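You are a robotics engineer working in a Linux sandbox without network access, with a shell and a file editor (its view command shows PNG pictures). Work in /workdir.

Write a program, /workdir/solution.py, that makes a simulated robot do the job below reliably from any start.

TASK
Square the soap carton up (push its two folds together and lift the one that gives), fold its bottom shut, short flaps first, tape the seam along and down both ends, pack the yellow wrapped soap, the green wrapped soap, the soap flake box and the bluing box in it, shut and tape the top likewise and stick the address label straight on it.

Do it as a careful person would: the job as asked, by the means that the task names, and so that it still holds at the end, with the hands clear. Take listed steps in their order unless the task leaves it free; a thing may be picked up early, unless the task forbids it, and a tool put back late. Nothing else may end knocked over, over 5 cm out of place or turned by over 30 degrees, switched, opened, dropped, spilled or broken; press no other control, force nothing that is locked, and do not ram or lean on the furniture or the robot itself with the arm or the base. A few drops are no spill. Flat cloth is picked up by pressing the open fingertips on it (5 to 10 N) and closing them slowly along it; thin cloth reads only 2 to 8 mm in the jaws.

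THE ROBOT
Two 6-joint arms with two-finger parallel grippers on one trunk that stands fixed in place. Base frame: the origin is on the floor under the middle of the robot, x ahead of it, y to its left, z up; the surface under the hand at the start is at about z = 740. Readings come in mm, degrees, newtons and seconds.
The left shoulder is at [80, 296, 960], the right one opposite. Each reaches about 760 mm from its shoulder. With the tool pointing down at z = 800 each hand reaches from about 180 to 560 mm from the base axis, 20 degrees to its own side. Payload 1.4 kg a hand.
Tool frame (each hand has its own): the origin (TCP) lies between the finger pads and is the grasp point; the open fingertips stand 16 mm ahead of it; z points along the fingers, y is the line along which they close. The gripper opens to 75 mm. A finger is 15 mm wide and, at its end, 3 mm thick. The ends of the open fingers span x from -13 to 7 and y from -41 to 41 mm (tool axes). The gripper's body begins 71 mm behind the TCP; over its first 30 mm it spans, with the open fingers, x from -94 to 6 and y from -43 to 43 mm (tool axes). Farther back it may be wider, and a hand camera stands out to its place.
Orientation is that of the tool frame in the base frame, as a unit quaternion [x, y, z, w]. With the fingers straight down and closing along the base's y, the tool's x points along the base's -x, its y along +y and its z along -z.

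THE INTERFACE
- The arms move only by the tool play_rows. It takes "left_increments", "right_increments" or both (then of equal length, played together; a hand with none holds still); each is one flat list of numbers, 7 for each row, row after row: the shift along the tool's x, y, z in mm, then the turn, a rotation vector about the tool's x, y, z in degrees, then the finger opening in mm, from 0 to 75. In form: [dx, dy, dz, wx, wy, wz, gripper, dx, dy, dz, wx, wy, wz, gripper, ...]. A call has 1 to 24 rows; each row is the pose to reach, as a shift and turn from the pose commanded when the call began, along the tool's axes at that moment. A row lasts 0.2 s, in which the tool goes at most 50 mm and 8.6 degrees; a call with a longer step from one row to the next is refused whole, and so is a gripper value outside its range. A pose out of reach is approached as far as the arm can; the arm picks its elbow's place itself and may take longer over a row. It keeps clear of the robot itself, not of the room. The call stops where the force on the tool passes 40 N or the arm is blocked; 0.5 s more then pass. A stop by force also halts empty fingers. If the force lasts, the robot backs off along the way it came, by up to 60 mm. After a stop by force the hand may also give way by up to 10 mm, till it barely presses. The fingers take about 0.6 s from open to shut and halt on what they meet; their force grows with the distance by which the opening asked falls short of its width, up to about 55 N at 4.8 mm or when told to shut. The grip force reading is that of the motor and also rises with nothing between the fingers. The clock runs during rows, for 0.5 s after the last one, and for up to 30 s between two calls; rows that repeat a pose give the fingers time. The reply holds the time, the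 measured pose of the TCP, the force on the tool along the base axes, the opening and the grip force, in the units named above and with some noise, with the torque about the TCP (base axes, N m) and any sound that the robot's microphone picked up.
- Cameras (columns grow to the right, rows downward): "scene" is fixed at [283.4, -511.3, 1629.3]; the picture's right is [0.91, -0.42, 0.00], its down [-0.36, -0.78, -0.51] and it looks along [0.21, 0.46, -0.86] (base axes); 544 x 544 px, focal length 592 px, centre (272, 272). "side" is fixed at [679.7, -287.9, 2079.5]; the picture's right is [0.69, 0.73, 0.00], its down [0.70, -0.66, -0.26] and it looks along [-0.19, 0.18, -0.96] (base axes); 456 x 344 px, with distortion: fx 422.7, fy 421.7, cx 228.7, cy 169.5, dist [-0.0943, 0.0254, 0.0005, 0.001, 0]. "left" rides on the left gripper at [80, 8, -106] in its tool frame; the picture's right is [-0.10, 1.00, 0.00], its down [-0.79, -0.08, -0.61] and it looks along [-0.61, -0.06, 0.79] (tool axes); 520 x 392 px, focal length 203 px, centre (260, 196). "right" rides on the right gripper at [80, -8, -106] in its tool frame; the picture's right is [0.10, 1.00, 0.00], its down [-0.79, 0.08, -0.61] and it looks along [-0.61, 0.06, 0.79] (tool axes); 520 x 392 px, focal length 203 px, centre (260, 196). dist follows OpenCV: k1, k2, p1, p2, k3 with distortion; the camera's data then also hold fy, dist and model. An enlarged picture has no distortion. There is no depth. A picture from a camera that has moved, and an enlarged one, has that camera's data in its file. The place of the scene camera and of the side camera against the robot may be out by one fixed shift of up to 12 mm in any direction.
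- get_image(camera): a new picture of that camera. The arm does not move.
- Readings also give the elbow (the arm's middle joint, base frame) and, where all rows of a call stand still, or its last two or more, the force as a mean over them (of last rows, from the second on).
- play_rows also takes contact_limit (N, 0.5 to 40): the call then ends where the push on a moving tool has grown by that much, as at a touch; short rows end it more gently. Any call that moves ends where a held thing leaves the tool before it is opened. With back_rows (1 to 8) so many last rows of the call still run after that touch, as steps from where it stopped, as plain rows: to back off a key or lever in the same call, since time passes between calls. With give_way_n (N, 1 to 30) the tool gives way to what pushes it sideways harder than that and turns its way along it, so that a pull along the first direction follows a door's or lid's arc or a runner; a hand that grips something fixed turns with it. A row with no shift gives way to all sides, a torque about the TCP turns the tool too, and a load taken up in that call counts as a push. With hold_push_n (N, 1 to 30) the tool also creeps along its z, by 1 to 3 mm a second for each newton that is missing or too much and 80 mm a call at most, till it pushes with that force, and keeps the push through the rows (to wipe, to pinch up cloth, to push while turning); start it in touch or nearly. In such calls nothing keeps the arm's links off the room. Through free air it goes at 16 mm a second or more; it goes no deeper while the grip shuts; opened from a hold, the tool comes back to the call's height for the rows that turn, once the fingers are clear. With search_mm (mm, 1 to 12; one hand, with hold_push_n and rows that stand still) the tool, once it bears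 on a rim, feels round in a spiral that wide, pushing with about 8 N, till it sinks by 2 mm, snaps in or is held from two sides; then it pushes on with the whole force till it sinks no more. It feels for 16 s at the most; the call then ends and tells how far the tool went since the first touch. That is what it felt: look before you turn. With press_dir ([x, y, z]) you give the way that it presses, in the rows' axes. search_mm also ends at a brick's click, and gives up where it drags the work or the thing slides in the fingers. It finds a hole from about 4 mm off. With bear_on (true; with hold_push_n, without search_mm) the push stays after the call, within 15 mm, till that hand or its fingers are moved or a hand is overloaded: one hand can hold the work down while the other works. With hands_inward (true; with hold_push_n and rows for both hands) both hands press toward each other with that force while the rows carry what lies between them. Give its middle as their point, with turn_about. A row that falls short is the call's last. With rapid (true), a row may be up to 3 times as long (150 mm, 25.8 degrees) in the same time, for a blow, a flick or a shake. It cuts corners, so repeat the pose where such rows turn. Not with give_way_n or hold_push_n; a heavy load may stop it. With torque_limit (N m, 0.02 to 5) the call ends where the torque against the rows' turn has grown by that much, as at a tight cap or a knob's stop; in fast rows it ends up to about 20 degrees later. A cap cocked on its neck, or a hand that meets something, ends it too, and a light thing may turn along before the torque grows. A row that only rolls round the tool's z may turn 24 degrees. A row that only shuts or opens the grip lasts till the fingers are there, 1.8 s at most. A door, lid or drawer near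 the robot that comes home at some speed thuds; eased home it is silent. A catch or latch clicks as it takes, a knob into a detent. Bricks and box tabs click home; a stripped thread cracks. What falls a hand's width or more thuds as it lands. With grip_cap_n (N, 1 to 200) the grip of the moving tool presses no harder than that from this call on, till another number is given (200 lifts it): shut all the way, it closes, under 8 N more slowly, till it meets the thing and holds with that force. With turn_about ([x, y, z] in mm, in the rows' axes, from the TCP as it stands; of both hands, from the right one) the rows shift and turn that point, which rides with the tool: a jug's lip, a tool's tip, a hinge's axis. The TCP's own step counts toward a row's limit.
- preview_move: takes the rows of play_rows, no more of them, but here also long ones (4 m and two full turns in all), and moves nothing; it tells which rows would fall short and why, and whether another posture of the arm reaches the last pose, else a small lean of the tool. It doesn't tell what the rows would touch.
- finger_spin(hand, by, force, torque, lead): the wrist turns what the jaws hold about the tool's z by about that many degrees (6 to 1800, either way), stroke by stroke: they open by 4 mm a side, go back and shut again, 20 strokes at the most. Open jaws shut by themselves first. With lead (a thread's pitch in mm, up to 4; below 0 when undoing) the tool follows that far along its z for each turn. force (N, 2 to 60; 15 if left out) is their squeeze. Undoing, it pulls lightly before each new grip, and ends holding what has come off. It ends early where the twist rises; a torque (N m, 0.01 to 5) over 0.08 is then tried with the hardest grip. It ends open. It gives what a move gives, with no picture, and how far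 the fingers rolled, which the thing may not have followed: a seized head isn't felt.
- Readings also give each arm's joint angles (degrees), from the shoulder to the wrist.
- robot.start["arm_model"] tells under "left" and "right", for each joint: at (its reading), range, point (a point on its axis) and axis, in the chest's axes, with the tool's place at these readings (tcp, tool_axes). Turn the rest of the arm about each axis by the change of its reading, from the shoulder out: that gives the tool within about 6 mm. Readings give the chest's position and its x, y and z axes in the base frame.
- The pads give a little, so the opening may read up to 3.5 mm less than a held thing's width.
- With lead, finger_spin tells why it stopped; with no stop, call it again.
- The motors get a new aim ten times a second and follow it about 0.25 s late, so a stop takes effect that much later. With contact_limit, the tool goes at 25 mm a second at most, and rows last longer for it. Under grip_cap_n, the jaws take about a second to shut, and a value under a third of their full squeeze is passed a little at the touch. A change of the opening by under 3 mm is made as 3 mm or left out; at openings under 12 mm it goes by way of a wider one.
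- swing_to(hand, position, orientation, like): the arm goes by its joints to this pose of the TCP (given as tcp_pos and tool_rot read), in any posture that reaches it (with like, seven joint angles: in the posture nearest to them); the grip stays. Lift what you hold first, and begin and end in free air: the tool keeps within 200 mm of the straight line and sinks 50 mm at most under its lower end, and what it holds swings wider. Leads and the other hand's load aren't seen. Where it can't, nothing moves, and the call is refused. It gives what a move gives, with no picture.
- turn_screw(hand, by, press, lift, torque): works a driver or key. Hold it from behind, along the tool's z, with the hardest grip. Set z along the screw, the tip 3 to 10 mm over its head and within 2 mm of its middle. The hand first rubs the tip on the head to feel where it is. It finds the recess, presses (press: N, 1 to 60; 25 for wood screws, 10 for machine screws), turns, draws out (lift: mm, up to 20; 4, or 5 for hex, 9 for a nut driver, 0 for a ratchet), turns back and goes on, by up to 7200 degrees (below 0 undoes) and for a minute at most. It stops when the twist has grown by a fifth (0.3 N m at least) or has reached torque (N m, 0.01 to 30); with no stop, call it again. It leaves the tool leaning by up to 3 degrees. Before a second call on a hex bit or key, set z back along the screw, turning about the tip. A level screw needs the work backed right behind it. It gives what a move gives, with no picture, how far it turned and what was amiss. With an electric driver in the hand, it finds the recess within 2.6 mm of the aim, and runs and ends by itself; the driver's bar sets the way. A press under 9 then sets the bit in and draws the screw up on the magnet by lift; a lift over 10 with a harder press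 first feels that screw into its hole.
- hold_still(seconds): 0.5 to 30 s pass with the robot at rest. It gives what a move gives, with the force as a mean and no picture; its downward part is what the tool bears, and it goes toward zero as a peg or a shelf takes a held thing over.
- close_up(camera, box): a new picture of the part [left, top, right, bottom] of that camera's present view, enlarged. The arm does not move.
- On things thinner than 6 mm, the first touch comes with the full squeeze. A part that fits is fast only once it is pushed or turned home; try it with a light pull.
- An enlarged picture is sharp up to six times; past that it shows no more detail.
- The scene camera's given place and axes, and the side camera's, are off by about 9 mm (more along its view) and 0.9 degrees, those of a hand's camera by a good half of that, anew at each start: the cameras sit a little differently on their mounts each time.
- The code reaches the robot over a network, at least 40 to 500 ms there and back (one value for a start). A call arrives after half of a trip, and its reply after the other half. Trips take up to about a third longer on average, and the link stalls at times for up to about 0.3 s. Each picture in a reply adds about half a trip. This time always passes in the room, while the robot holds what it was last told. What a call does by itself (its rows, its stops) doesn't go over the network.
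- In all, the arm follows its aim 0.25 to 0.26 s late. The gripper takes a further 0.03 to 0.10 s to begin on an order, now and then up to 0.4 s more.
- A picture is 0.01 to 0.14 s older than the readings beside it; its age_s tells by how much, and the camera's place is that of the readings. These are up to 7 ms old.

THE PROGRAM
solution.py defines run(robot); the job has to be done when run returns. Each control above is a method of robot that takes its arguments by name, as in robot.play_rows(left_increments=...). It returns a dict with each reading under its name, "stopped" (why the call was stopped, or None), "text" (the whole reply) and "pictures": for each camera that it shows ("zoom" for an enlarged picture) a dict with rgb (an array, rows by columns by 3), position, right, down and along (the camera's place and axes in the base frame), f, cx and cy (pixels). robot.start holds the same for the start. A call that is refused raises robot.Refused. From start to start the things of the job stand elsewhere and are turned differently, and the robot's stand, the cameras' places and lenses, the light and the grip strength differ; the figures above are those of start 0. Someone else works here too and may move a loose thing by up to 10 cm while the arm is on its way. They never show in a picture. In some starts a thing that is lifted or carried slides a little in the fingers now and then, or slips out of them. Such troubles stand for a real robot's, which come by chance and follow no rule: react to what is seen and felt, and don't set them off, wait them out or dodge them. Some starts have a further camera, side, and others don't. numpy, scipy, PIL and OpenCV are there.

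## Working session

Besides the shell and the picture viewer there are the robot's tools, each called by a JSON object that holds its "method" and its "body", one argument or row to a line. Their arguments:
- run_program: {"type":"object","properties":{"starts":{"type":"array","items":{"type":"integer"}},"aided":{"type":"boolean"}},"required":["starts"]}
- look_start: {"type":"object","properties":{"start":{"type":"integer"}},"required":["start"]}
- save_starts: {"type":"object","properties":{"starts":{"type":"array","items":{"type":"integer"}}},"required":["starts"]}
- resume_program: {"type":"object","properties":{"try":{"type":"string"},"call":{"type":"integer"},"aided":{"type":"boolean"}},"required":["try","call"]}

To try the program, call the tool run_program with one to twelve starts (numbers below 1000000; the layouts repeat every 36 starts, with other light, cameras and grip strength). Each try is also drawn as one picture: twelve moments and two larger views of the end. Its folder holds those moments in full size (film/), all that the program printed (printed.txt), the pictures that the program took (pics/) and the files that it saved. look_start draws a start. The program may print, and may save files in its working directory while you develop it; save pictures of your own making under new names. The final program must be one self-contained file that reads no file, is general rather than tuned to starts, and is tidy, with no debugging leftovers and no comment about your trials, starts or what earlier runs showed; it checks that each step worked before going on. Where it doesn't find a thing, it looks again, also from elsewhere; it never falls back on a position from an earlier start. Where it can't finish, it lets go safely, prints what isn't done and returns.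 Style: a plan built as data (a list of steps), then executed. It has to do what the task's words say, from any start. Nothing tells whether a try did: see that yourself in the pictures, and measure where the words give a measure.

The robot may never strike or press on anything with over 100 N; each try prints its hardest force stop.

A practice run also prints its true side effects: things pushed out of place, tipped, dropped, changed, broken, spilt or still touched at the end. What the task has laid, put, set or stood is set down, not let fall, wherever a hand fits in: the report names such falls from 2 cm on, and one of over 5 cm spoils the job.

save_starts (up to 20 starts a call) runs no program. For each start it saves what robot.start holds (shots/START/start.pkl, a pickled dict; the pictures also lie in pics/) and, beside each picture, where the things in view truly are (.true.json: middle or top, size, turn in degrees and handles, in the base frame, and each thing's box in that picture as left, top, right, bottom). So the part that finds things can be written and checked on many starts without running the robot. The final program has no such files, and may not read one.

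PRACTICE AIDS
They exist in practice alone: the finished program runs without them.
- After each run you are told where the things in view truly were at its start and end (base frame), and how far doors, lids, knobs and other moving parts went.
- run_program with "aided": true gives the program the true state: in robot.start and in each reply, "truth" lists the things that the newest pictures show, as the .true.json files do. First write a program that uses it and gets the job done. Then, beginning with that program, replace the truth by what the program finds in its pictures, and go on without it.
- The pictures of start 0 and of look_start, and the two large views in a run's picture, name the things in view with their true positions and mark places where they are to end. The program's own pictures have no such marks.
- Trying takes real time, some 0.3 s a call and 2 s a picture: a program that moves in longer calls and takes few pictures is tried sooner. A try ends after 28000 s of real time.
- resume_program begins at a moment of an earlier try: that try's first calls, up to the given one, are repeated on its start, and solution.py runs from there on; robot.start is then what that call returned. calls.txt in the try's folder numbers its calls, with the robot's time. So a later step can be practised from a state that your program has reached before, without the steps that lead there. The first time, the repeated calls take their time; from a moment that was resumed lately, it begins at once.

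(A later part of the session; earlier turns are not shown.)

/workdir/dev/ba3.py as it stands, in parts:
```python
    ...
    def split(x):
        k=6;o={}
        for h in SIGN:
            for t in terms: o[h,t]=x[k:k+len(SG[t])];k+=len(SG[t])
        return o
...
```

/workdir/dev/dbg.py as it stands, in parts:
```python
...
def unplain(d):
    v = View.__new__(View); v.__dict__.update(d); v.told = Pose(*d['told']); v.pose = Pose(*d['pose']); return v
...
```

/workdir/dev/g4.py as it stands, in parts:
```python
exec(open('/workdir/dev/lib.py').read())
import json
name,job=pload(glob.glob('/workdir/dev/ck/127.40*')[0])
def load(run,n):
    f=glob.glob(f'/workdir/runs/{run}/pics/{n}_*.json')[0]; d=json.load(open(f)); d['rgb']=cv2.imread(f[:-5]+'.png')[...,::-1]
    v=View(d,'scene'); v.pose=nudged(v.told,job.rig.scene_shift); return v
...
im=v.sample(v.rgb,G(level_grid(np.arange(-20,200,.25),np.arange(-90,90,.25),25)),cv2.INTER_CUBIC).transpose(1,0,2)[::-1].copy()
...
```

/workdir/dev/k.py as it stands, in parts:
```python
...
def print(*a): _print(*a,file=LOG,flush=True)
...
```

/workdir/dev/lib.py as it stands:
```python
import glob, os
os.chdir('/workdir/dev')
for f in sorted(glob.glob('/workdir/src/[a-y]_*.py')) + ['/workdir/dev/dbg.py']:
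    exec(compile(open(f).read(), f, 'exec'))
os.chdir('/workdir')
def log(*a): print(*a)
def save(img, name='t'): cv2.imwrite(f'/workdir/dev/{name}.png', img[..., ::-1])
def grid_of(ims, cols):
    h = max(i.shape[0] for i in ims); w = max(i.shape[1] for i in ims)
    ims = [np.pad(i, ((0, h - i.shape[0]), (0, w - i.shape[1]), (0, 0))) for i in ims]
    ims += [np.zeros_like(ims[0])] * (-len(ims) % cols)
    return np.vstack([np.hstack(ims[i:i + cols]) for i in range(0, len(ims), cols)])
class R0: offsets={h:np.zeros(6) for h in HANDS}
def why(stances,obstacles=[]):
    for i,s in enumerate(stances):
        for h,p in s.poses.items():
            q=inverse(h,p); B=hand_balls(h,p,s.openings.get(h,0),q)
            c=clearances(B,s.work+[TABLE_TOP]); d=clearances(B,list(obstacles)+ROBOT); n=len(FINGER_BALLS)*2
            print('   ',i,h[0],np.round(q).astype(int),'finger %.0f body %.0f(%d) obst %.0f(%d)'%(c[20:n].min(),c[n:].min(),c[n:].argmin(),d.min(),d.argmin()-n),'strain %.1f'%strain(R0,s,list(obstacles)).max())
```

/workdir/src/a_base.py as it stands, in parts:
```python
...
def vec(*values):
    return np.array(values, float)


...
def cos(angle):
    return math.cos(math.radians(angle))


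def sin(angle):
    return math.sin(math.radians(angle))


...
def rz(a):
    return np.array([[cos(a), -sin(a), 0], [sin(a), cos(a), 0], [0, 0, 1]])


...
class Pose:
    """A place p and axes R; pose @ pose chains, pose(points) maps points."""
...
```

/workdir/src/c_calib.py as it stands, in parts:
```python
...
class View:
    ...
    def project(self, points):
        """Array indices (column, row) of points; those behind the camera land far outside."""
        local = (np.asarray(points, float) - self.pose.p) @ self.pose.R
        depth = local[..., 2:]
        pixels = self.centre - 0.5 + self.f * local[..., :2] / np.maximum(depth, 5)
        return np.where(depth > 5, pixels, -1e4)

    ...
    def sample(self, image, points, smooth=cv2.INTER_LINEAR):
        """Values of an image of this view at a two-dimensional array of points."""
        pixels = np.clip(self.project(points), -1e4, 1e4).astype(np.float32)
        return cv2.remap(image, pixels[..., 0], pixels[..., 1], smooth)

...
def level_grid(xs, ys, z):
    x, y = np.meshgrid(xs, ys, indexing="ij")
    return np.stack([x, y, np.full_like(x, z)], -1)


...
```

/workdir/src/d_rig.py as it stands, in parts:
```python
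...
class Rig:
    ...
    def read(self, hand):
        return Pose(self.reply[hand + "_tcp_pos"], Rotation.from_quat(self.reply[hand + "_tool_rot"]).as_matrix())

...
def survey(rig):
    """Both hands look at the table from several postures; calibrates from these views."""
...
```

View /workdir/dev/t.png

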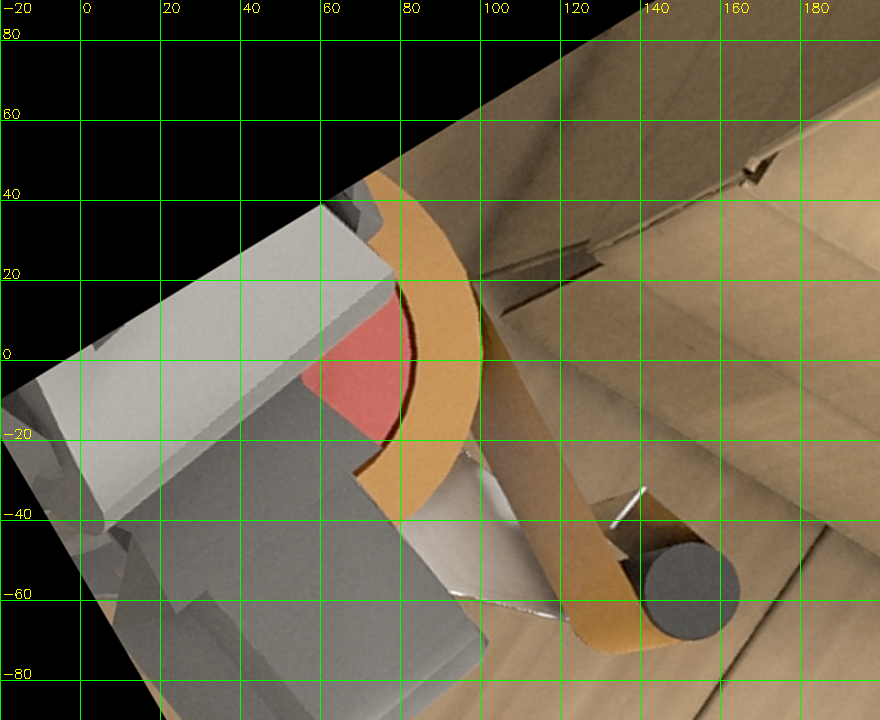

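```bash
cd /workdir && cat > dev/g5.py <<'EOF'
exec(open('/workdir/dev/g4.py').read().split('for n,c,y')[0])
print(job.rig.scene_shift)
out=[]
for n,c,y,g,gy in (('123',(418,-101,876.5),4,(336,-343,873),35),('089',(398,-106,876.5),1,(239,-268,872),60)):
    v=load('035_start0',n); im=(255*(v.rgb/255.)**.7).astype(np.uint8); W=Pose(c,rz(y))
    def line(a,b,col=(0,255,0)): cv2.line(im,*[tuple(np.round(v.project(p)).astype(int).tolist()) for p in (a,b)],col,1)
    for z in (50.5,-50.5,-136.5,136.5): line(W((-1.75,-120,z)),W((-1.75,120,z)))
    for z in (47,-47,-133): line(W((1.75,-123.5,z)),W((171,-123.5,z)))
    line(W((-1.75,-120,-50)),W((-1.75,-120,50)))
    G=Pose(g,rz(gy))
    for a in range(0,360,20): line(G((141.5+12*cos(a),-50.5+12*sin(a),27)),G((141.5+12*cos(a+20),-50.5+12*sin(a+20),27)),(255,255,0))
    out.append(im)
save(grid_of(out,2))
EOF
python3 dev/g5.py
```

```text
[ -2.2 -10.5  18.3   0.3   0.3   0.5]
```

View /workdir/dev/t.png

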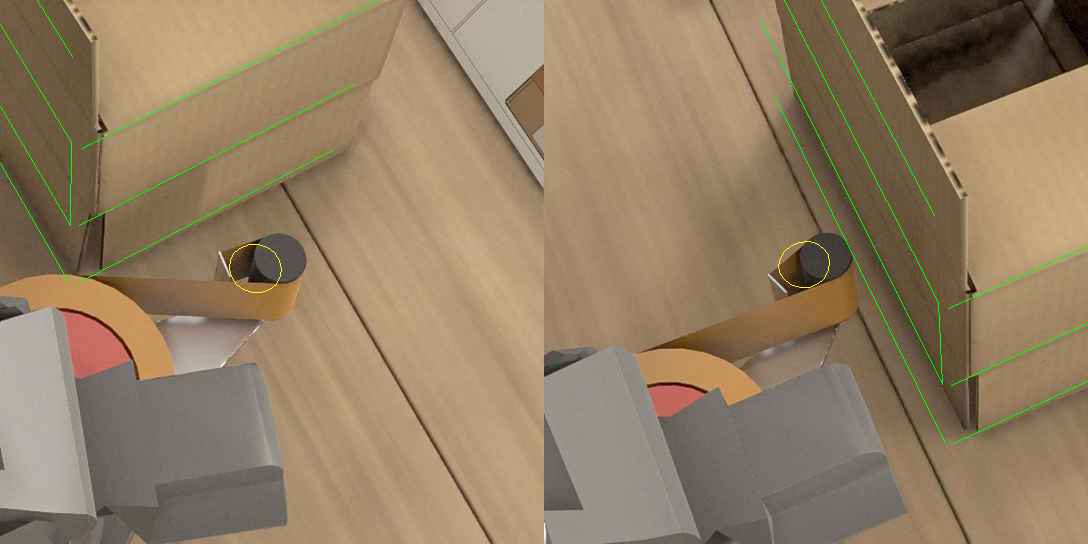

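```bash
cd /workdir && ls runs/035_start0/pics | tr '\n' ' '; cat runs/035_start0/pics/0[78]*_scene.json; sed -n 75,240p src/c_calib.py
```

```text
069_scene.json 069_scene.png 078_right.json 078_right.png 082_scene.json 082_scene.png 089_zoom.json 089_zoom.png 093_zoom.json 093_zoom.png 095_zoom.json 095_zoom.png 097_zoom.json 097_zoom.png 100_zoom.json 100_zoom.png 103_zoom.json 103_zoom.png 105_zoom.json 105_zoom.png 108_zoom.json 108_zoom.png 111_zoom.json 111_zoom.png 113_zoom.json 113_zoom.png 116_zoom.json 116_zoom.png 118_zoom.json 118_zoom.png 120_zoom.json 120_zoom.png 123_zoom.json 123_zoom.png {"position": [283.4, -511.3, 1629.3], "right": [0.9065, -0.4222, 0.0], "down": [-0.3643, -0.7822, -0.5053], "along": [0.2134, 0.4581, -0.8629], "f": 592.1, "cx": 272.0, "cy": 272.0, "age_s": 0.034}    keys = {k.pt: k for k in sift.detect(grey, usable)}.values()
    keys = sorted(keys, key=lambda k: -k.response)[:1100]
    for key in keys:
        key.angle = 0
    keys, looks = sift.compute(grey, keys)
    if len(keys) < 20:
        return None
    cells = np.array([k.pt for k in keys]) - 0.25
    places = grid[0, 0] + step * np.column_stack([cells[:, 1], cells[:, 0], 0 * cells[:, 0]])
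    return view.project(places), places, np.sqrt(looks / (looks.sum(1, keepdims=True) + 1e-6))


def match_features(view_a, a, view_b, b):
    """Index pairs of features that look alike, lie near each other and fit one camera motion."""
    distance = 2 - 2 * a[2] @ b[2].T
    rows = np.arange(len(distance))
    best = distance.argmin(1)
    first, mutual = distance[rows, best], distance.argmin(0)[best] == rows
    distance[rows, best] = 9
    near = np.linalg.norm(a[1] - b[1][best], axis=1) < 140
    rows = rows[mutual & near & (first < 0.7 * distance.min(1)) & (first < 0.28)]
    if len(rows) < 10:
        return []
    flat_a = (a[0][rows] - view_a.centre) / view_a.f
    flat_b = (b[0][best[rows]] - view_b.centre) / view_b.f
    fits = cv2.findEssentialMat(flat_a, flat_b, np.eye(3), cv2.RANSAC, 0.99, 0.006, 200)[1]
    if fits is None or fits.sum() < 10:
        return []
    return [(i, best[i]) for i in rows[fits[:, 0] > 0]]


def feature_tracks(views):
    """Points seen in several views: for each sighting its view, point and pixel; first guesses."""
    found = [table_features(view) for view in views]
    parent = {}

    def root(key):
        while parent.setdefault(key, key) != key:
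            key = parent[key]
        return key

    for i, a in enumerate(found):
        for j, b in enumerate(found[:i]):
            if a and b:
                for m, n in match_features(views[i], a, views[j], b):
                    parent[root((i, m))] = root((j, n))
    groups = {}
    for key in list(parent):
        groups.setdefault(root(key), []).append(key)
    groups = [g for g in groups.values() if len({i for i, _ in g}) == len(g)]
    sightings = [(i, n, *found[i][0][m]) for n, g in enumerate(groups) for i, m in g]
    points = np.array([np.mean([found[i][1][m] for i, m in g], 0) for g in groups])
    table = np.array(sightings)
    return table[:, 0].astype(int), table[:, 1].astype(int), table[:, 2:], points


def table_points(points, spread):
    """Which of the well-measured points lie in the lowest plane that holds many of them."""
    sure = (spread < 4) & (np.abs(points[:, 2] - TABLE) < 30)
    x, y, z = (points - vec(420, -100, TABLE)).T
    best, most = sure & False, 0
    for slope_x in np.arange(-0.03, 0.031, 0.005):
        for slope_y in np.arange(-0.02, 0.021, 0.004):
            height = z - slope_x * x - slope_y * y
            above = height[sure] - np.arange(-16, 16)[:, None]
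            score = np.exp(-(above / 2) ** 2).sum(1) - ((above < -4) & (above > -16)).sum(1)
            if score.max() > most:
                best, most = sure & (np.abs(height - score.argmax() + 16) < 3), score.max()
    return best


def bundle_adjust(views, tracks, pose_of, prior, count):
    """Fits parameters and points to the sightings. pose_of(i) gives the indices of the
    parameters of view i and its pose as a function of them; prior(x) gives further residuals."""
    seen_in, seen, pixels, points = tracks
    x, points = np.zeros(count), points.copy()
    focal = np.array([v.f for v in views])[seen_in, None]
    centre = np.array([v.centre - 0.5 for v in views])[seen_in]
    on_table = np.zeros(len(points), bool)
    for scale in (20, 20, 8, 8, 4, 2, 2, 1, 1, 0.8, 0.8, 0.7, 0.7, 0.7):
        poses, slopes = [], np.zeros((len(views), 6, count))
        for i in range(len(views)):
            indices, pose_at = pose_of(i)
            poses.append(pose_at(x[indices]))
            for k, nudge in zip(indices, 0.01 * np.eye(len(indices))):
                moved = pose_at(x[indices] + nudge)
                spin = moved.R @ poses[i].R.T
                slopes[i, :, k] = 100 * np.r_[moved.p - poses[i].p, spin[2, 1], spin[0, 2], spin[1, 0]]
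        axes = np.array([p.R for p in poses])[seen_in]
        offset = points[seen] - np.array([p.p for p in poses])[seen_in]
        local = np.einsum("nji,nj->ni", axes, offset)
        depth = np.maximum(local[:, 2:], 20)
        miss = centre + focal * local[:, :2] / depth - pixels
        weight = 1 / (1 + (miss ** 2).sum(1, keepdims=True) / scale ** 2) ** 0.75 / max(0.6, scale / 2)
        lens = np.concatenate([np.tile(np.eye(2), (len(miss), 1, 1)), -(local[:, :2] / depth)[..., None]], 2)
        by_point = (weight * focal / depth)[..., None] * lens @ axes.transpose(0, 2, 1)
        by_x = np.concatenate([-by_point, np.cross(by_point, offset[:, None])], 2) @ slopes[seen_in]
        both = np.concatenate([by_point, by_x, (weight * miss)[..., None]], 2)
        sums = np.zeros((len(points), 3, 4 + count))
        np.add.at(sums, seen, by_point.transpose(0, 2, 1) @ both)
        hold = 1 / np.where(on_table, 3.0, 30.0 if scale > 3 else 200.0) ** 2
        sums[:, :, :3] += 1e-6 * np.eye(3)
        sums[:, 2, 2] += hold
        sums[:, 2, -1] += hold * (points[:, 2] - TABLE - 18 * ~on_table)
        solved = np.linalg.solve(sums[:, :, :3], sums[:, :, 3:])
        rows = both[:, :, 3:].reshape(-1, count + 1)
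        normal = rows.T @ rows - sums[:, :, 3:].reshape(-1, count + 1).T @ solved.reshape(-1, count + 1)
        extra = prior(x)
        extra = np.column_stack([100 * (prior(x + d) - extra) for d in 0.01 * np.eye(count)] + [extra])
        normal += extra.T @ extra
        step = -np.linalg.solve(normal[:count, :count], normal[:count, -1])
        x += step
        points -= solved[:, :, :-1] @ step + solved[:, :, -1]
        spread = np.sqrt(np.linalg.inv(sums[:, :, :3])[:, 2, 2])
        if scale == 0.8:
            on_table = table_points(points, spread)
    return x, points, spread, np.linalg.norm(miss, axis=1)


def nudged(pose, change):
    return Pose(pose.p + change[:3], turn(change[3:6]) @ pose.R)


def calibrate(views, mounts):
    """Joint offsets, camera mounts and the scene camera's pose from views of the table.
    Hand views carry their joint readings as .joints; mounts are the cameras' nominal poses."""
    tips = {h: find_fingertips([v for v in views if v.camera == h]) for h in HANDS}
    lens = {v.camera: v for v in views}
    first = {"left": 0, "right": 12, "scene": 24}
    count = 30 + 6 * len(views)
    spread = np.r_[[1, 1, 1, 3, 3, 3, 3.5, 3.5, 3.5, 0.35, 0.35, 0.35] * 2, [9] * 3, [0.7] * 3,
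                   [0.1, 0.04, 0.04, 0.08, 0.15, 0.15] * len(views)]

    def pose_of(i):
        view = views[i]
        start = first[view.camera]
        if view.camera == "scene":
            return np.arange(start, start + 6), lambda x: nudged(view.told, x)
        joints = view.joints + sag(view.joints)
        return (np.r_[start:start + 12, 30 + 6 * i:36 + 6 * i],
                lambda x: forward(view.camera, joints + x[:6] + x[12:]) @ nudged(mounts[view.camera], x[6:12]))

    def tip_misses(hand, x):
        local = nudged(mounts[hand], x[first[hand] + 6:first[hand] + 12]).inv()(FINGERTIPS)
        return (lens[hand].centre - 0.5 + lens[hand].f * local[:, :2] / local[:, 2:] - tips[hand]).ravel()

    def prior(x):
        return np.concatenate([x / spread] + [tip_misses(h, x) / 0.5 for h in HANDS])

    tracks = feature_tracks(views)
    x, points, depth_spread, miss = bundle_adjust(views, tracks, pose_of, prior, count)
    for i, view in enumerate(views):
        indices, pose_at = pose_of(i)
        view.pose = pose_at(x[indices])
    good = {c: sum(int(np.sum((tracks[0] == i) & (miss < 1))) for i, v in enumerate(views) if v.camera == c)
            for c in first}
    return dict(offsets={h: x[first[h]:first[h] + 6] for h in HANDS},
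                mounts={h: nudged(mounts[h], x[first[h] + 6:first[h] + 12]) for h in HANDS},
                scene=x[24:30], good=good, points=points[depth_spread < 3], x=x,
                tips=[tip_misses(h, x) for h in HANDS], miss=np.median(miss))
```

```bash
cd /workdir && cat > dev/g5.py <<'EOF'
exec(open('/workdir/dev/g4.py').read().split('for n,c,y')[0])
print(repr(job.rig.scene_shift.round(2).tolist()))
out=[]
for n,c,y in (('082',(398,-106,876.5),1),('069',(341.2,-99,876.5),1)):
    v=load('035_start0',n); im=cv2.resize((255*(v.rgb/255.)**.7).astype(np.uint8),None,fx=2,fy=2,interpolation=cv2.INTER_CUBIC); W=Pose(c,rz(y))
    def line(a,b,col=(0,255,0)): cv2.line(im,*[tuple(np.round(2*v.project(p)+.5).astype(int).tolist()) for p in (a,b)],col,1)
    for z in (50.5,-50.5,-136.5,136.5): line(W((-1.75,-120,z)),W((-1.75,120,z)))
    for z in (47,-47,-133): line(W((1.75,-123.5,z)),W((171,-123.5,z)))
    line(W((-1.75,-120,-50)),W((-1.75,-120,50)))
    for cc,yw,s in (((252,228,778),-19,(95,44)),((425,140,778),0,(100,52)),((545,195,815),-90,(76,114))):
        P=Pose(cc,rz(yw))(np.array([[1,1,0],[1,-1,0],[-1,-1,0],[-1,1,0]])*vec(*s,0)/2)
        for i in range(4): line(P[i],P[i-1],(255,0,255))
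    out.append(im[150:900,100:900])
save(grid_of(out,2))
EOF
python3 dev/g5.py
```

```text
[-2.2, -10.54, 18.33, 0.25, 0.3, 0.48]
```

View /workdir/dev/t.png

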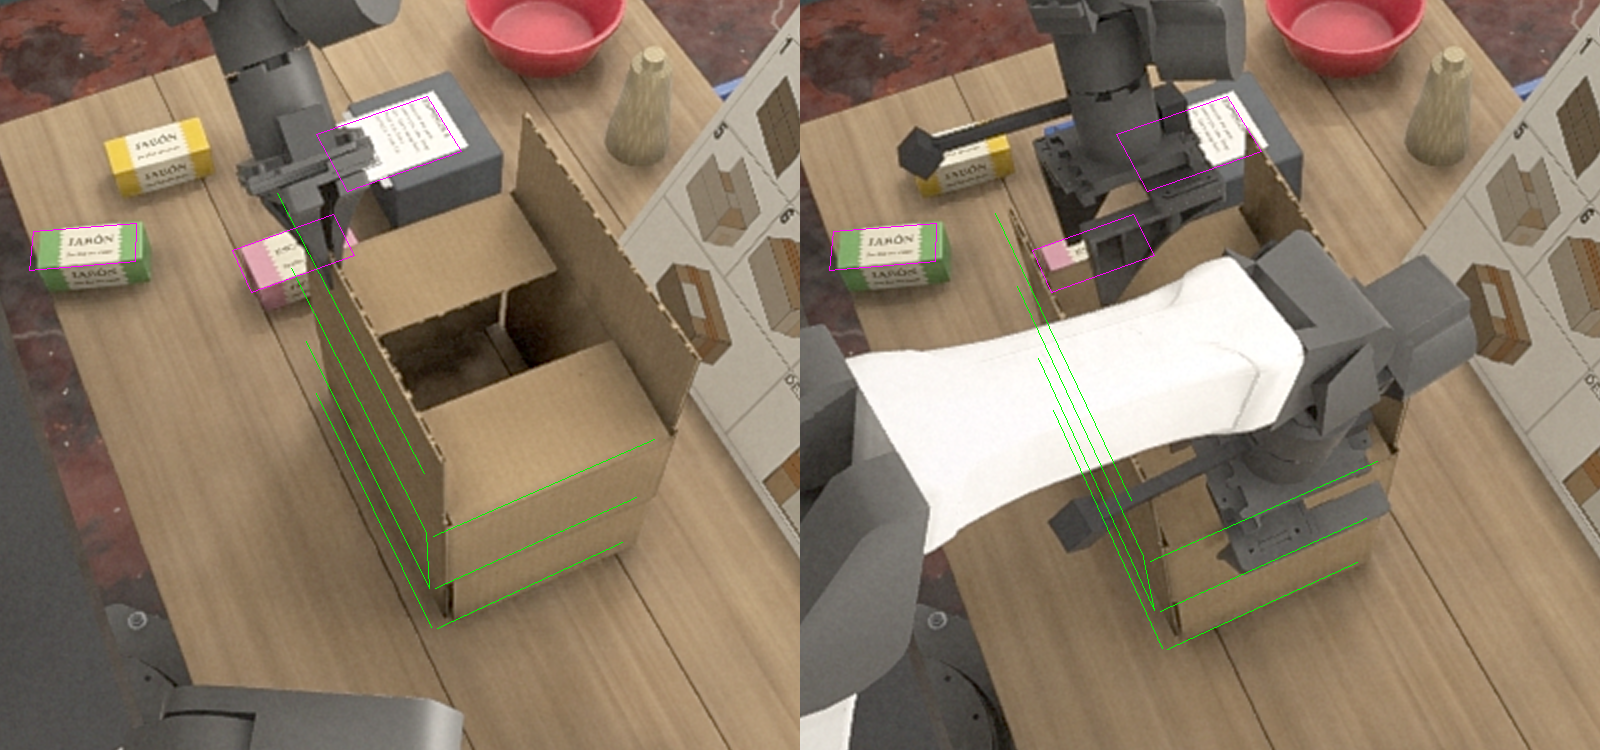

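```bash
cd /workdir && ls runs/*/survey.pkl dev/cal; cat > dev/g6.py <<'EOF'
exec(open('/workdir/dev/lib.py').read())
V=[unplain(d) for d in pickle.load(open('/workdir/runs/021_start0/survey.pkl','rb'))]
out=[]
T=(((252,228,778),-19,(95,44)),((345,318,778),-5,(95,44)),((425,140,778),0,(100,52)))
for v in V:
    if v.camera=='right' and len(out)>11: continue
    for (x0,x1,y0,y1,z,items) in ((190,490,90,370,778,T),(240,560,-380,80,752,(((400,-235,752),0,(101,240)),((306,-235,752),0,(86,233)),((400,-30,752),0,(94,170)),((310,-30,752),0,(86,163))))):
        if (z==778)!=(v.camera=='left') and v.camera!='scene': continue
        s=1.25 if z==752 else .8
        im=v.sample(v.rgb,level_grid(np.arange(x0,x1,s),np.arange(y0,y1,s),z),cv2.INTER_CUBIC).copy()
        for cc,yw,sz in items:
            P=Pose(cc,rz(yw))(np.array([[1,1,0],[1,-1,0],[-1,-1,0],[-1,1,0]])*vec(*sz,0)/2)
            cv2.polylines(im,[np.round((P[:,[1,0]]-(y0,x0))/s).astype(np.int32)],True,(0,255,255),1)
        cv2.putText(im,v.camera,(3,12),0,.5,(255,255,0)); out.append(im)
save(grid_of(out,4))
EOF
python3 dev/g6.py
```

```text
runs/008_start0/survey.pkl
runs/008_start9/survey.pkl
runs/022_start0/survey.pkl
runs/022_start9/survey.pkl

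dev/cal:
10200_-2998_15108_6194.pkl
2834_-5113_16293_5921.pklTraceback (most recent call last):
  File "/workdir/dev/g6.py", line 2, in <module>
    V=[unplain(d) for d in pickle.load(open('/workdir/runs/021_start0/survey.pkl','rb'))]
                                       ~~~~^^^^^^^^^^^^^^^^^^^^^^^^^^^^^^^^^^^^^^^^^^^^
FileNotFoundError: [Errno 2] No such file or directory: '/workdir/runs/021_start0/survey.pkl'
```

View /workdir/dev/t.png

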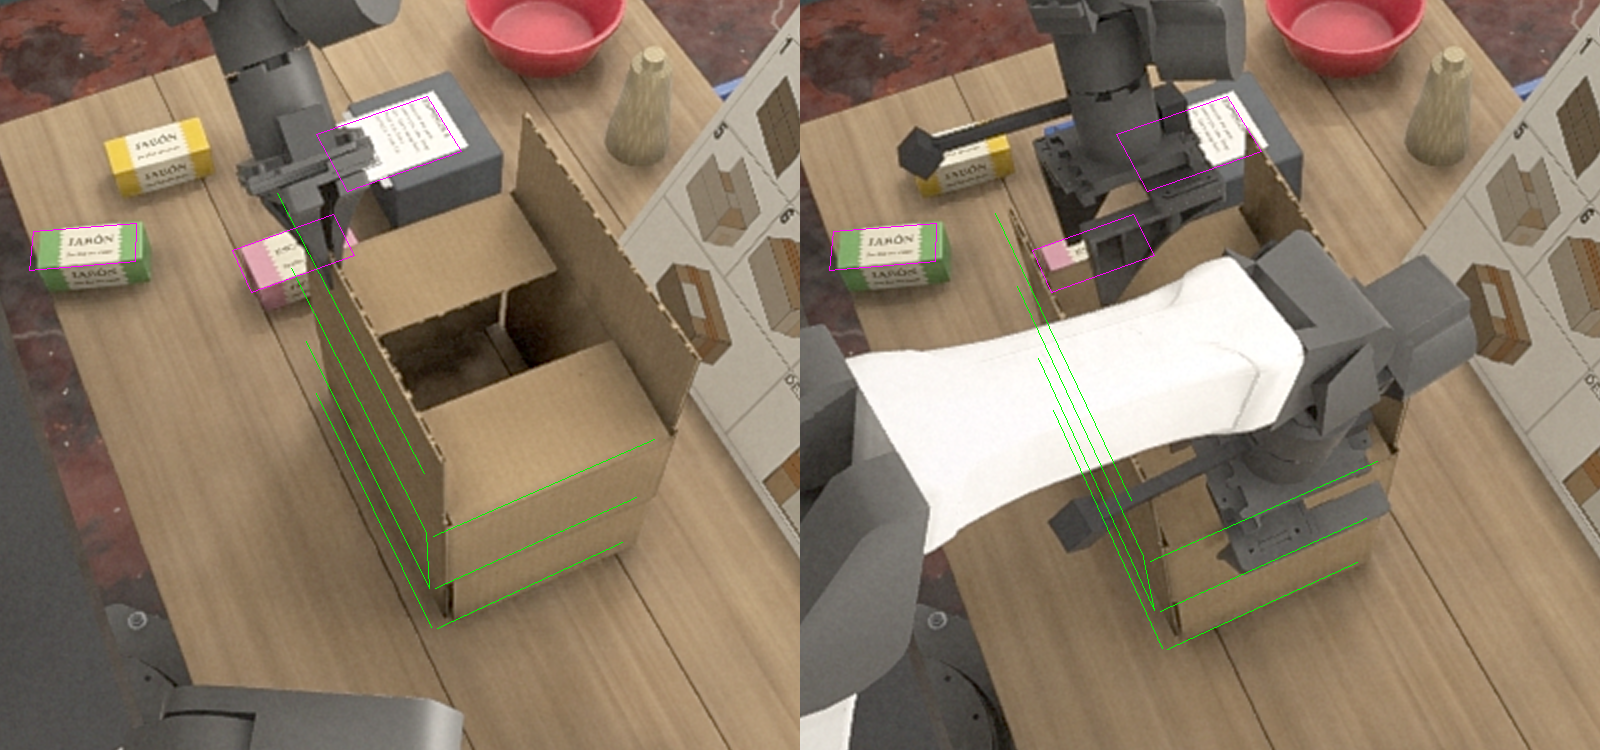

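```bash
cd /workdir && sed -i 's/021_start0/022_start0/' dev/g6.py && python3 dev/g6.py && head -5 runs/022_start0/log.txt && python3 -c "
import pickle,numpy as np
V=pickle.load(open('/workdir/runs/022_start0/survey.pkl','rb'))
for v in V:
    if v['camera']=='scene': print(v['told'],v['pose'],v['f'])
"; cat runs/022_start0/pics/*scene.json | head -3
```

```text
calibrated {'left': 1479, 'right': 1403, 'scene': 216} [ -1.3  -0.2  -0.4  -1.7  -3.   -2.9  -3.7   1.4  -1.   -0.1  -0.1  -0.    0.6  -0.5  -0.5  -3.    0.3  -4.2   6.9  -1.3  -3.    0.5  -0.2   0.   -2.2 -10.5  18.3   0.3   0.3   0.5]
  CARTON  [400.0, -65.0, 742.0] -90.0 0 walls 2.0 {}
  down l t=50 p [398.   82.2 762.1] err [-2.  -0.8  1.3] [0.1 0.3 0. ] F [-1.7  1.   2.3] op 0.0 room 58 
  down r t=50 p [ 399.5 -382.4  765. ] err [-0.5 -2.4  2. ] [-0.5  0.1 -0.1] F [ 0.2 -0.4  0.9] op 0.0 room 45 
  in l t=52 p [398.7  71.9 753.9] err [ 7.   6.4 19.2] [-0.8  0.1  1.2] F [-3.6  7.8 11.6] op 0.0 room 60 
(array([ 283.4, -511.3, 1629.3]), array([[ 9.06499503e-01, -3.64320387e-01,  2.13375973e-01],
       [-4.22206880e-01, -7.82235614e-01,  4.58092562e-01],
       [ 1.78259488e-05, -5.05349484e-01, -8.62914769e-01]])) (array([ 281.20416072, -521.83951606, 1647.63135034]), array([[ 0.91002196, -0.36030805,  0.20503207],
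       [-0.4145091 , -0.78307912,  0.46364782],
       [-0.00649971, -0.50691736, -0.86197015]])) 592.1
{"position": [283.4, -511.3, 1629.3], "right": [0.9065, -0.4222, 0.0], "down": [-0.3643, -0.7822, -0.5053], "along": [0.2134, 0.4581, -0.8629], "f": 592.1, "cx": 272.0, "cy": 272.0, "age_s": 0.039}{"position": [283.4, -511.3, 1629.3], "right": [0.9065, -0.4222, 0.0], "down": [-0.3643, -0.7822, -0.5053], "along": [0.2134, 0.4581, -0.8629], "f": 592.1, "cx": 272.0, "cy": 272.0, "age_s": 0.041}{"position": [283.4, -511.3, 1629.3], "right": [0.9065, -0.4222, 0.0], "down": [-0.3643, -0.7822, -0.5053], "along": [0.2134, 0.4581, -0.8629], "f": 592.1, "cx": 272.0, "cy": 272.0, "age_s": 0.052}
```

View /workdir/dev/t.png

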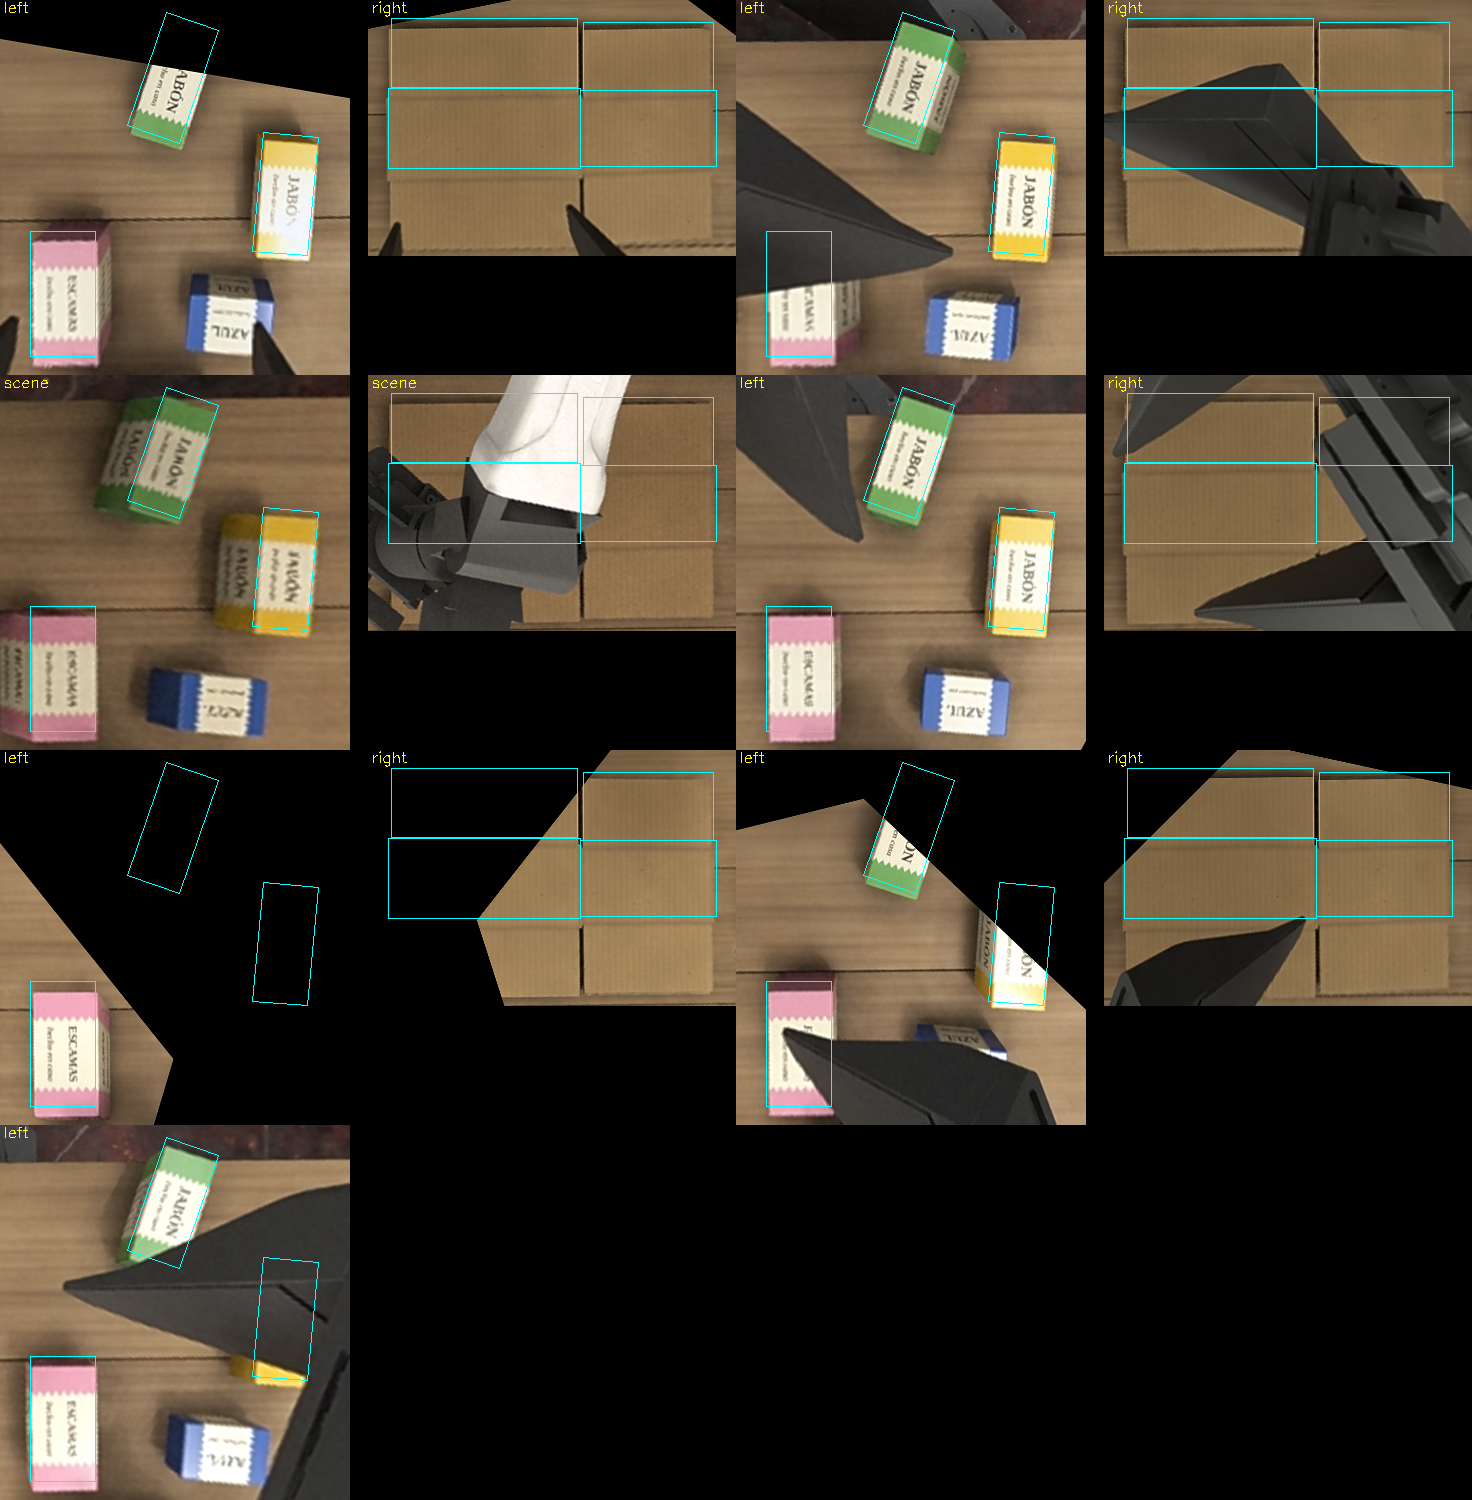

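```bash
cd /workdir && cat dev/truth.py | head -30; python3 - <<'EOF'
import json,glob
for f in sorted(glob.glob('/workdir/shots/9/*.true.json')+glob.glob('/workdir/shots/9/pics/*.true.json'))[:3]:
    print(f); d=json.load(open(f)); 
    T=d if isinstance(d,list) else d.get('things',d)
    for t in T[:30]:
        if 'flap' not in t['name']: print('  ',t)
EOF
```

```text
import json,glob
def truth(i):
    out=[];seen=set()
    for f in sorted(glob.glob(f'/workdir/shots/{i}/pics/*.true.json')):
        for t in json.load(open(f))['things']:
            k=(t['name'],tuple(t.get('centre',t.get('top',[]))))
            if k in seen: continue
            seen.add(k); out.append(t)
    return out
if __name__=='__main__':
    names=set()
    for i in range(36):
        T=truth(i)
        s=f'{i:2d} '
        for t in T: names.add(t['name'])
        for n in ['soap carton','tape gun','label feeder','address label']:
            for t in T:
                if t['name']==n: s+=f"| {n[:6]} {t['centre']} {t['yaw']} {t['size'] if n!='label feeder' else ''}"
        print(s.replace('.0',''))
    print(names)
    for t in truth(3): 
        t.pop('box',0); print(t)
/workdir/shots/9/pics/000_left.true.json
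   {'name': 'soap carton', 'centre': [456.0, -147.0, 742.0], 'size': [240.0, 101.0, 4.0], 'yaw': -94.0, 'tilt': 0, 'foot_top_z': [740.0, 743.0], 'box': [40, 145, 167, 193]}
   {'name': 'wrapped soap', 'centre': [289.0, 44.0, 759.0], 'size': [95.0, 44.0, 38.0], 'yaw': 93.0, 'tilt': 0, 'foot_top_z': [740.0, 778.0], 'box': [95, 26, 197, 84]}
   {'name': 'soap carton inside', 'top': [411.0, -144.0, 828.0], 'size': [228.0, 158.0], 'yaw': -94.0}
   {'name': 'wrapped soap', 'centre': [386.0, 210.0, 759.0], 'size': [95.0, 44.0, 38.0], 'yaw': -83.0, 'tilt': 0, 'foot_top_z': [740.0, 778.0], 'box': [252, 97, 321, 146]}
   {'name': 'soap flake box', 'centre': [418.0, 79.0, 759.0], 'size': [100.0, 52.0, 38.0], 'yaw': -52.0, 'tilt': 0, 'foot_top_z': [740.0, 778.0], 'box': [172, 112, 238, 181]}
   {'name': 'bluing box', 'centre': [492.0, 260.0, 756.0], 'size': [70.0, 46.0, 32.0], 'yaw': -152.0, 'tilt': 0, 'foot_top_z': [740.0, 772.0], 'box': [293, 152, 333, 198]}
   {'name': 'address label', 'centre': [605.0, 70.0, 815.0], 'size': [76.0, 114.0, 0.0], 'yaw': -85.0, 'tilt': 0, 'foot_top_z': [814.0, 816.0], 'box': [211, 224, 244, 263]}
   {'name': 'soap carton left wall', 'centre': [458.0, -112.0, 749.0], 'moves': 'turns', 'axis': [-1.0, 0.06, 0.0], 'pivot': [453.0, -197.0, 750.0], 'now': 2.0, 'shut_open': [90.0, 0.0], 'box': [44, 148, 166, 196]}
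   {'name': 'soap carton back wall', 'centre': [445.0, -316.0, 752.0], 'moves': 'turns', 'axis': [-1.0, 0.06, 0.0], 'pivot': [437.0, -436.0, 750.0], 'now': 178.0, 'shut_open': [90.0, 0.0], 'box': [0, 150, 80, 200]}
/workdir/shots/9/pics/000_right.true.json
   {'name': 'soap carton', 'centre': [456.0, -147.0, 742.0], 'size': [240.0, 101.0, 4.0], 'yaw': -94.0, 'tilt': 0, 'foot_top_z': [740.0, 743.0]}
   {'name': 'wrapped soap', 'centre': [289.0, 44.0, 759.0], 'size': [95.0, 44.0, 38.0], 'yaw': 93.0, 'tilt': 0, 'foot_top_z': [740.0, 778.0], 'box': [378, 43, 486, 93]}
   {'name': 'soap carton inside', 'top': [411.0, -144.0, 828.0], 'size': [228.0, 158.0], 'yaw': -94.0}
   {'name': 'wrapped soap', 'centre': [386.0, 210.0, 759.0], 'size': [95.0, 44.0, 38.0], 'yaw': -83.0, 'tilt': 0, 'foot_top_z': [740.0, 778.0], 'box': [442, 133, 520, 168]}
   {'name': 'soap flake box', 'centre': [418.0, 79.0, 759.0], 'size': [100.0, 52.0, 38.0], 'yaw': -52.0, 'tilt': 0, 'foot_top_z': [740.0, 778.0], 'box': [361, 128, 440, 189]}
   {'name': 'bluing box', 'centre': [492.0, 260.0, 756.0], 'size': [70.0, 46.0, 32.0], 'yaw': -152.0, 'tilt': 0, 'foot_top_z': [740.0, 772.0], 'box': [443, 180, 489, 221]}
   {'name': 'address label', 'centre': [605.0, 70.0, 815.0], 'size': [76.0, 114.0, 0.0], 'yaw': -85.0, 'tilt': 0, 'foot_top_z': [814.0, 816.0], 'box': [368, 234, 390, 247]}
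   {'name': 'soap carton left wall', 'centre': [458.0, -112.0, 749.0], 'moves': 'turns', 'axis': [-1.0, 0.06, 0.0], 'pivot': [453.0, -197.0, 750.0], 'now': 2.0, 'shut_open': [90.0, 0.0], 'box': [233, 133, 338, 190]}
   {'name': 'soap carton back wall', 'centre': [445.0, -316.0, 752.0], 'moves': 'turns', 'axis': [-1.0, 0.06, 0.0], 'pivot': [437.0, -436.0, 750.0], 'now': 178.0, 'shut_open': [90.0, 0.0], 'box': [74, 102, 239, 183]}
/workdir/shots/9/pics/000_scene.true.json
   {'name': 'soap carton', 'centre': [456.0, -147.0, 742.0], 'size': [240.0, 101.0, 4.0], 'yaw': -94.0, 'tilt': 0, 'foot_top_z': [740.0, 743.0]}
   {'name': 'wrapped soap', 'centre': [289.0, 44.0, 759.0], 'size': [95.0, 44.0, 38.0], 'yaw': 93.0, 'tilt': 0, 'foot_top_z': [740.0, 778.0], 'box': [292, 213, 351, 256]}
   {'name': 'soap carton inside', 'top': [411.0, -144.0, 828.0], 'size': [228.0, 158.0], 'yaw': -94.0}
   {'name': 'wrapped soap', 'centre': [386.0, 210.0, 759.0], 'size': [95.0, 44.0, 38.0], 'yaw': -83.0, 'tilt': 0, 'foot_top_z': [740.0, 778.0], 'box': [400, 225, 463, 272]}
   {'name': 'soap flake box', 'centre': [418.0, 79.0, 759.0], 'size': [100.0, 52.0, 38.0], 'yaw': -52.0, 'tilt': 0, 'foot_top_z': [740.0, 778.0], 'box': [342, 249, 399, 312]}
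   {'name': 'bluing box', 'centre': [492.0, 260.0, 756.0], 'size': [70.0, 46.0, 32.0], 'yaw': -152.0, 'tilt': 0, 'foot_top_z': [740.0, 772.0], 'box': [463, 261, 518, 309]}
   {'name': 'address label', 'centre': [605.0, 70.0, 815.0], 'size': [76.0, 114.0, 0.0], 'yaw': -85.0, 'tilt': 0, 'foot_top_z': [814.0, 816.0], 'box': [383, 309, 476, 388]}
   {'name': 'soap carton left wall', 'centre': [458.0, -112.0, 749.0], 'moves': 'turns', 'axis': [-1.0, 0.06, 0.0], 'pivot': [453.0, -197.0, 750.0], 'now': 2.0, 'shut_open': [90.0, 0.0], 'box': [210, 300, 332, 368]}
   {'name': 'soap carton back wall', 'centre': [445.0, -316.0, 752.0], 'moves': 'turns', 'axis': [-1.0, 0.06, 0.0], 'pivot': [437.0, -436.0, 750.0], 'now': 178.0, 'shut_open': [90.0, 0.0], 'box': [52, 317, 224, 410]}
```

```bash
cd /workdir && cat > dev/g6.py <<'EOF'
exec(open('/workdir/dev/lib.py').read())
V=[unplain(d) for d in pickle.load(open('/workdir/runs/022_start9/survey.pkl','rb'))]
out=[]
T=(((289,44,778),93,(95,44)),((386,210,778),-83,(95,44)),((418,79,778),-52,(100,52)))
C=Pose((456,-147,752),rz(-4))
for i,v in enumerate(V):
    if i in (2,3,8,9,10): continue
    for (x0,x1,y0,y1,z,items) in ((220,520,0,280,778,T),(280,610,-460,0,752,((C((0,-170,0)),-4,(273,240)),(C((0,35,0)),-4,(266,170))))):
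        if (z==778)!=(v.camera=='left') and v.camera!='scene': continue
        s=1.25 if z==752 else .8
        im=v.sample(v.rgb,level_grid(np.arange(x0,x1,s),np.arange(y0,y1,s),z),cv2.INTER_CUBIC).copy()
        for cc,yw,sz in items:
            P=Pose(cc,rz(yw))(np.array([[1,1,0],[1,-1,0],[-1,-1,0],[-1,1,0]])*vec(*sz,0)/2)
            cv2.polylines(im,[np.round((P[:,[1,0]]-(y0,x0))/s).astype(np.int32)],True,(0,255,255),1)
        cv2.putText(im,v.camera,(3,12),0,.5,(255,255,0)); out.append(im)
save(grid_of(out,3))
EOF
python3 dev/g6.py; head -1 runs/022_start9/log.txt
```

```text
calibrated {'left': 1191, 'right': 1297, 'scene': 128} [ 0.5 -0.6 -0.2 -1.8  1.5  0.8  5.2  0.6 -4.1  0.  -0.3 -0.3  0.  -0.6 -0.1 -1.5  1.1 -0.8 -0.4  5.6 -6.5  0.1  0.2  0.2 12.5 -9.8  4.9 -0.4 -0.3  0.1]
```

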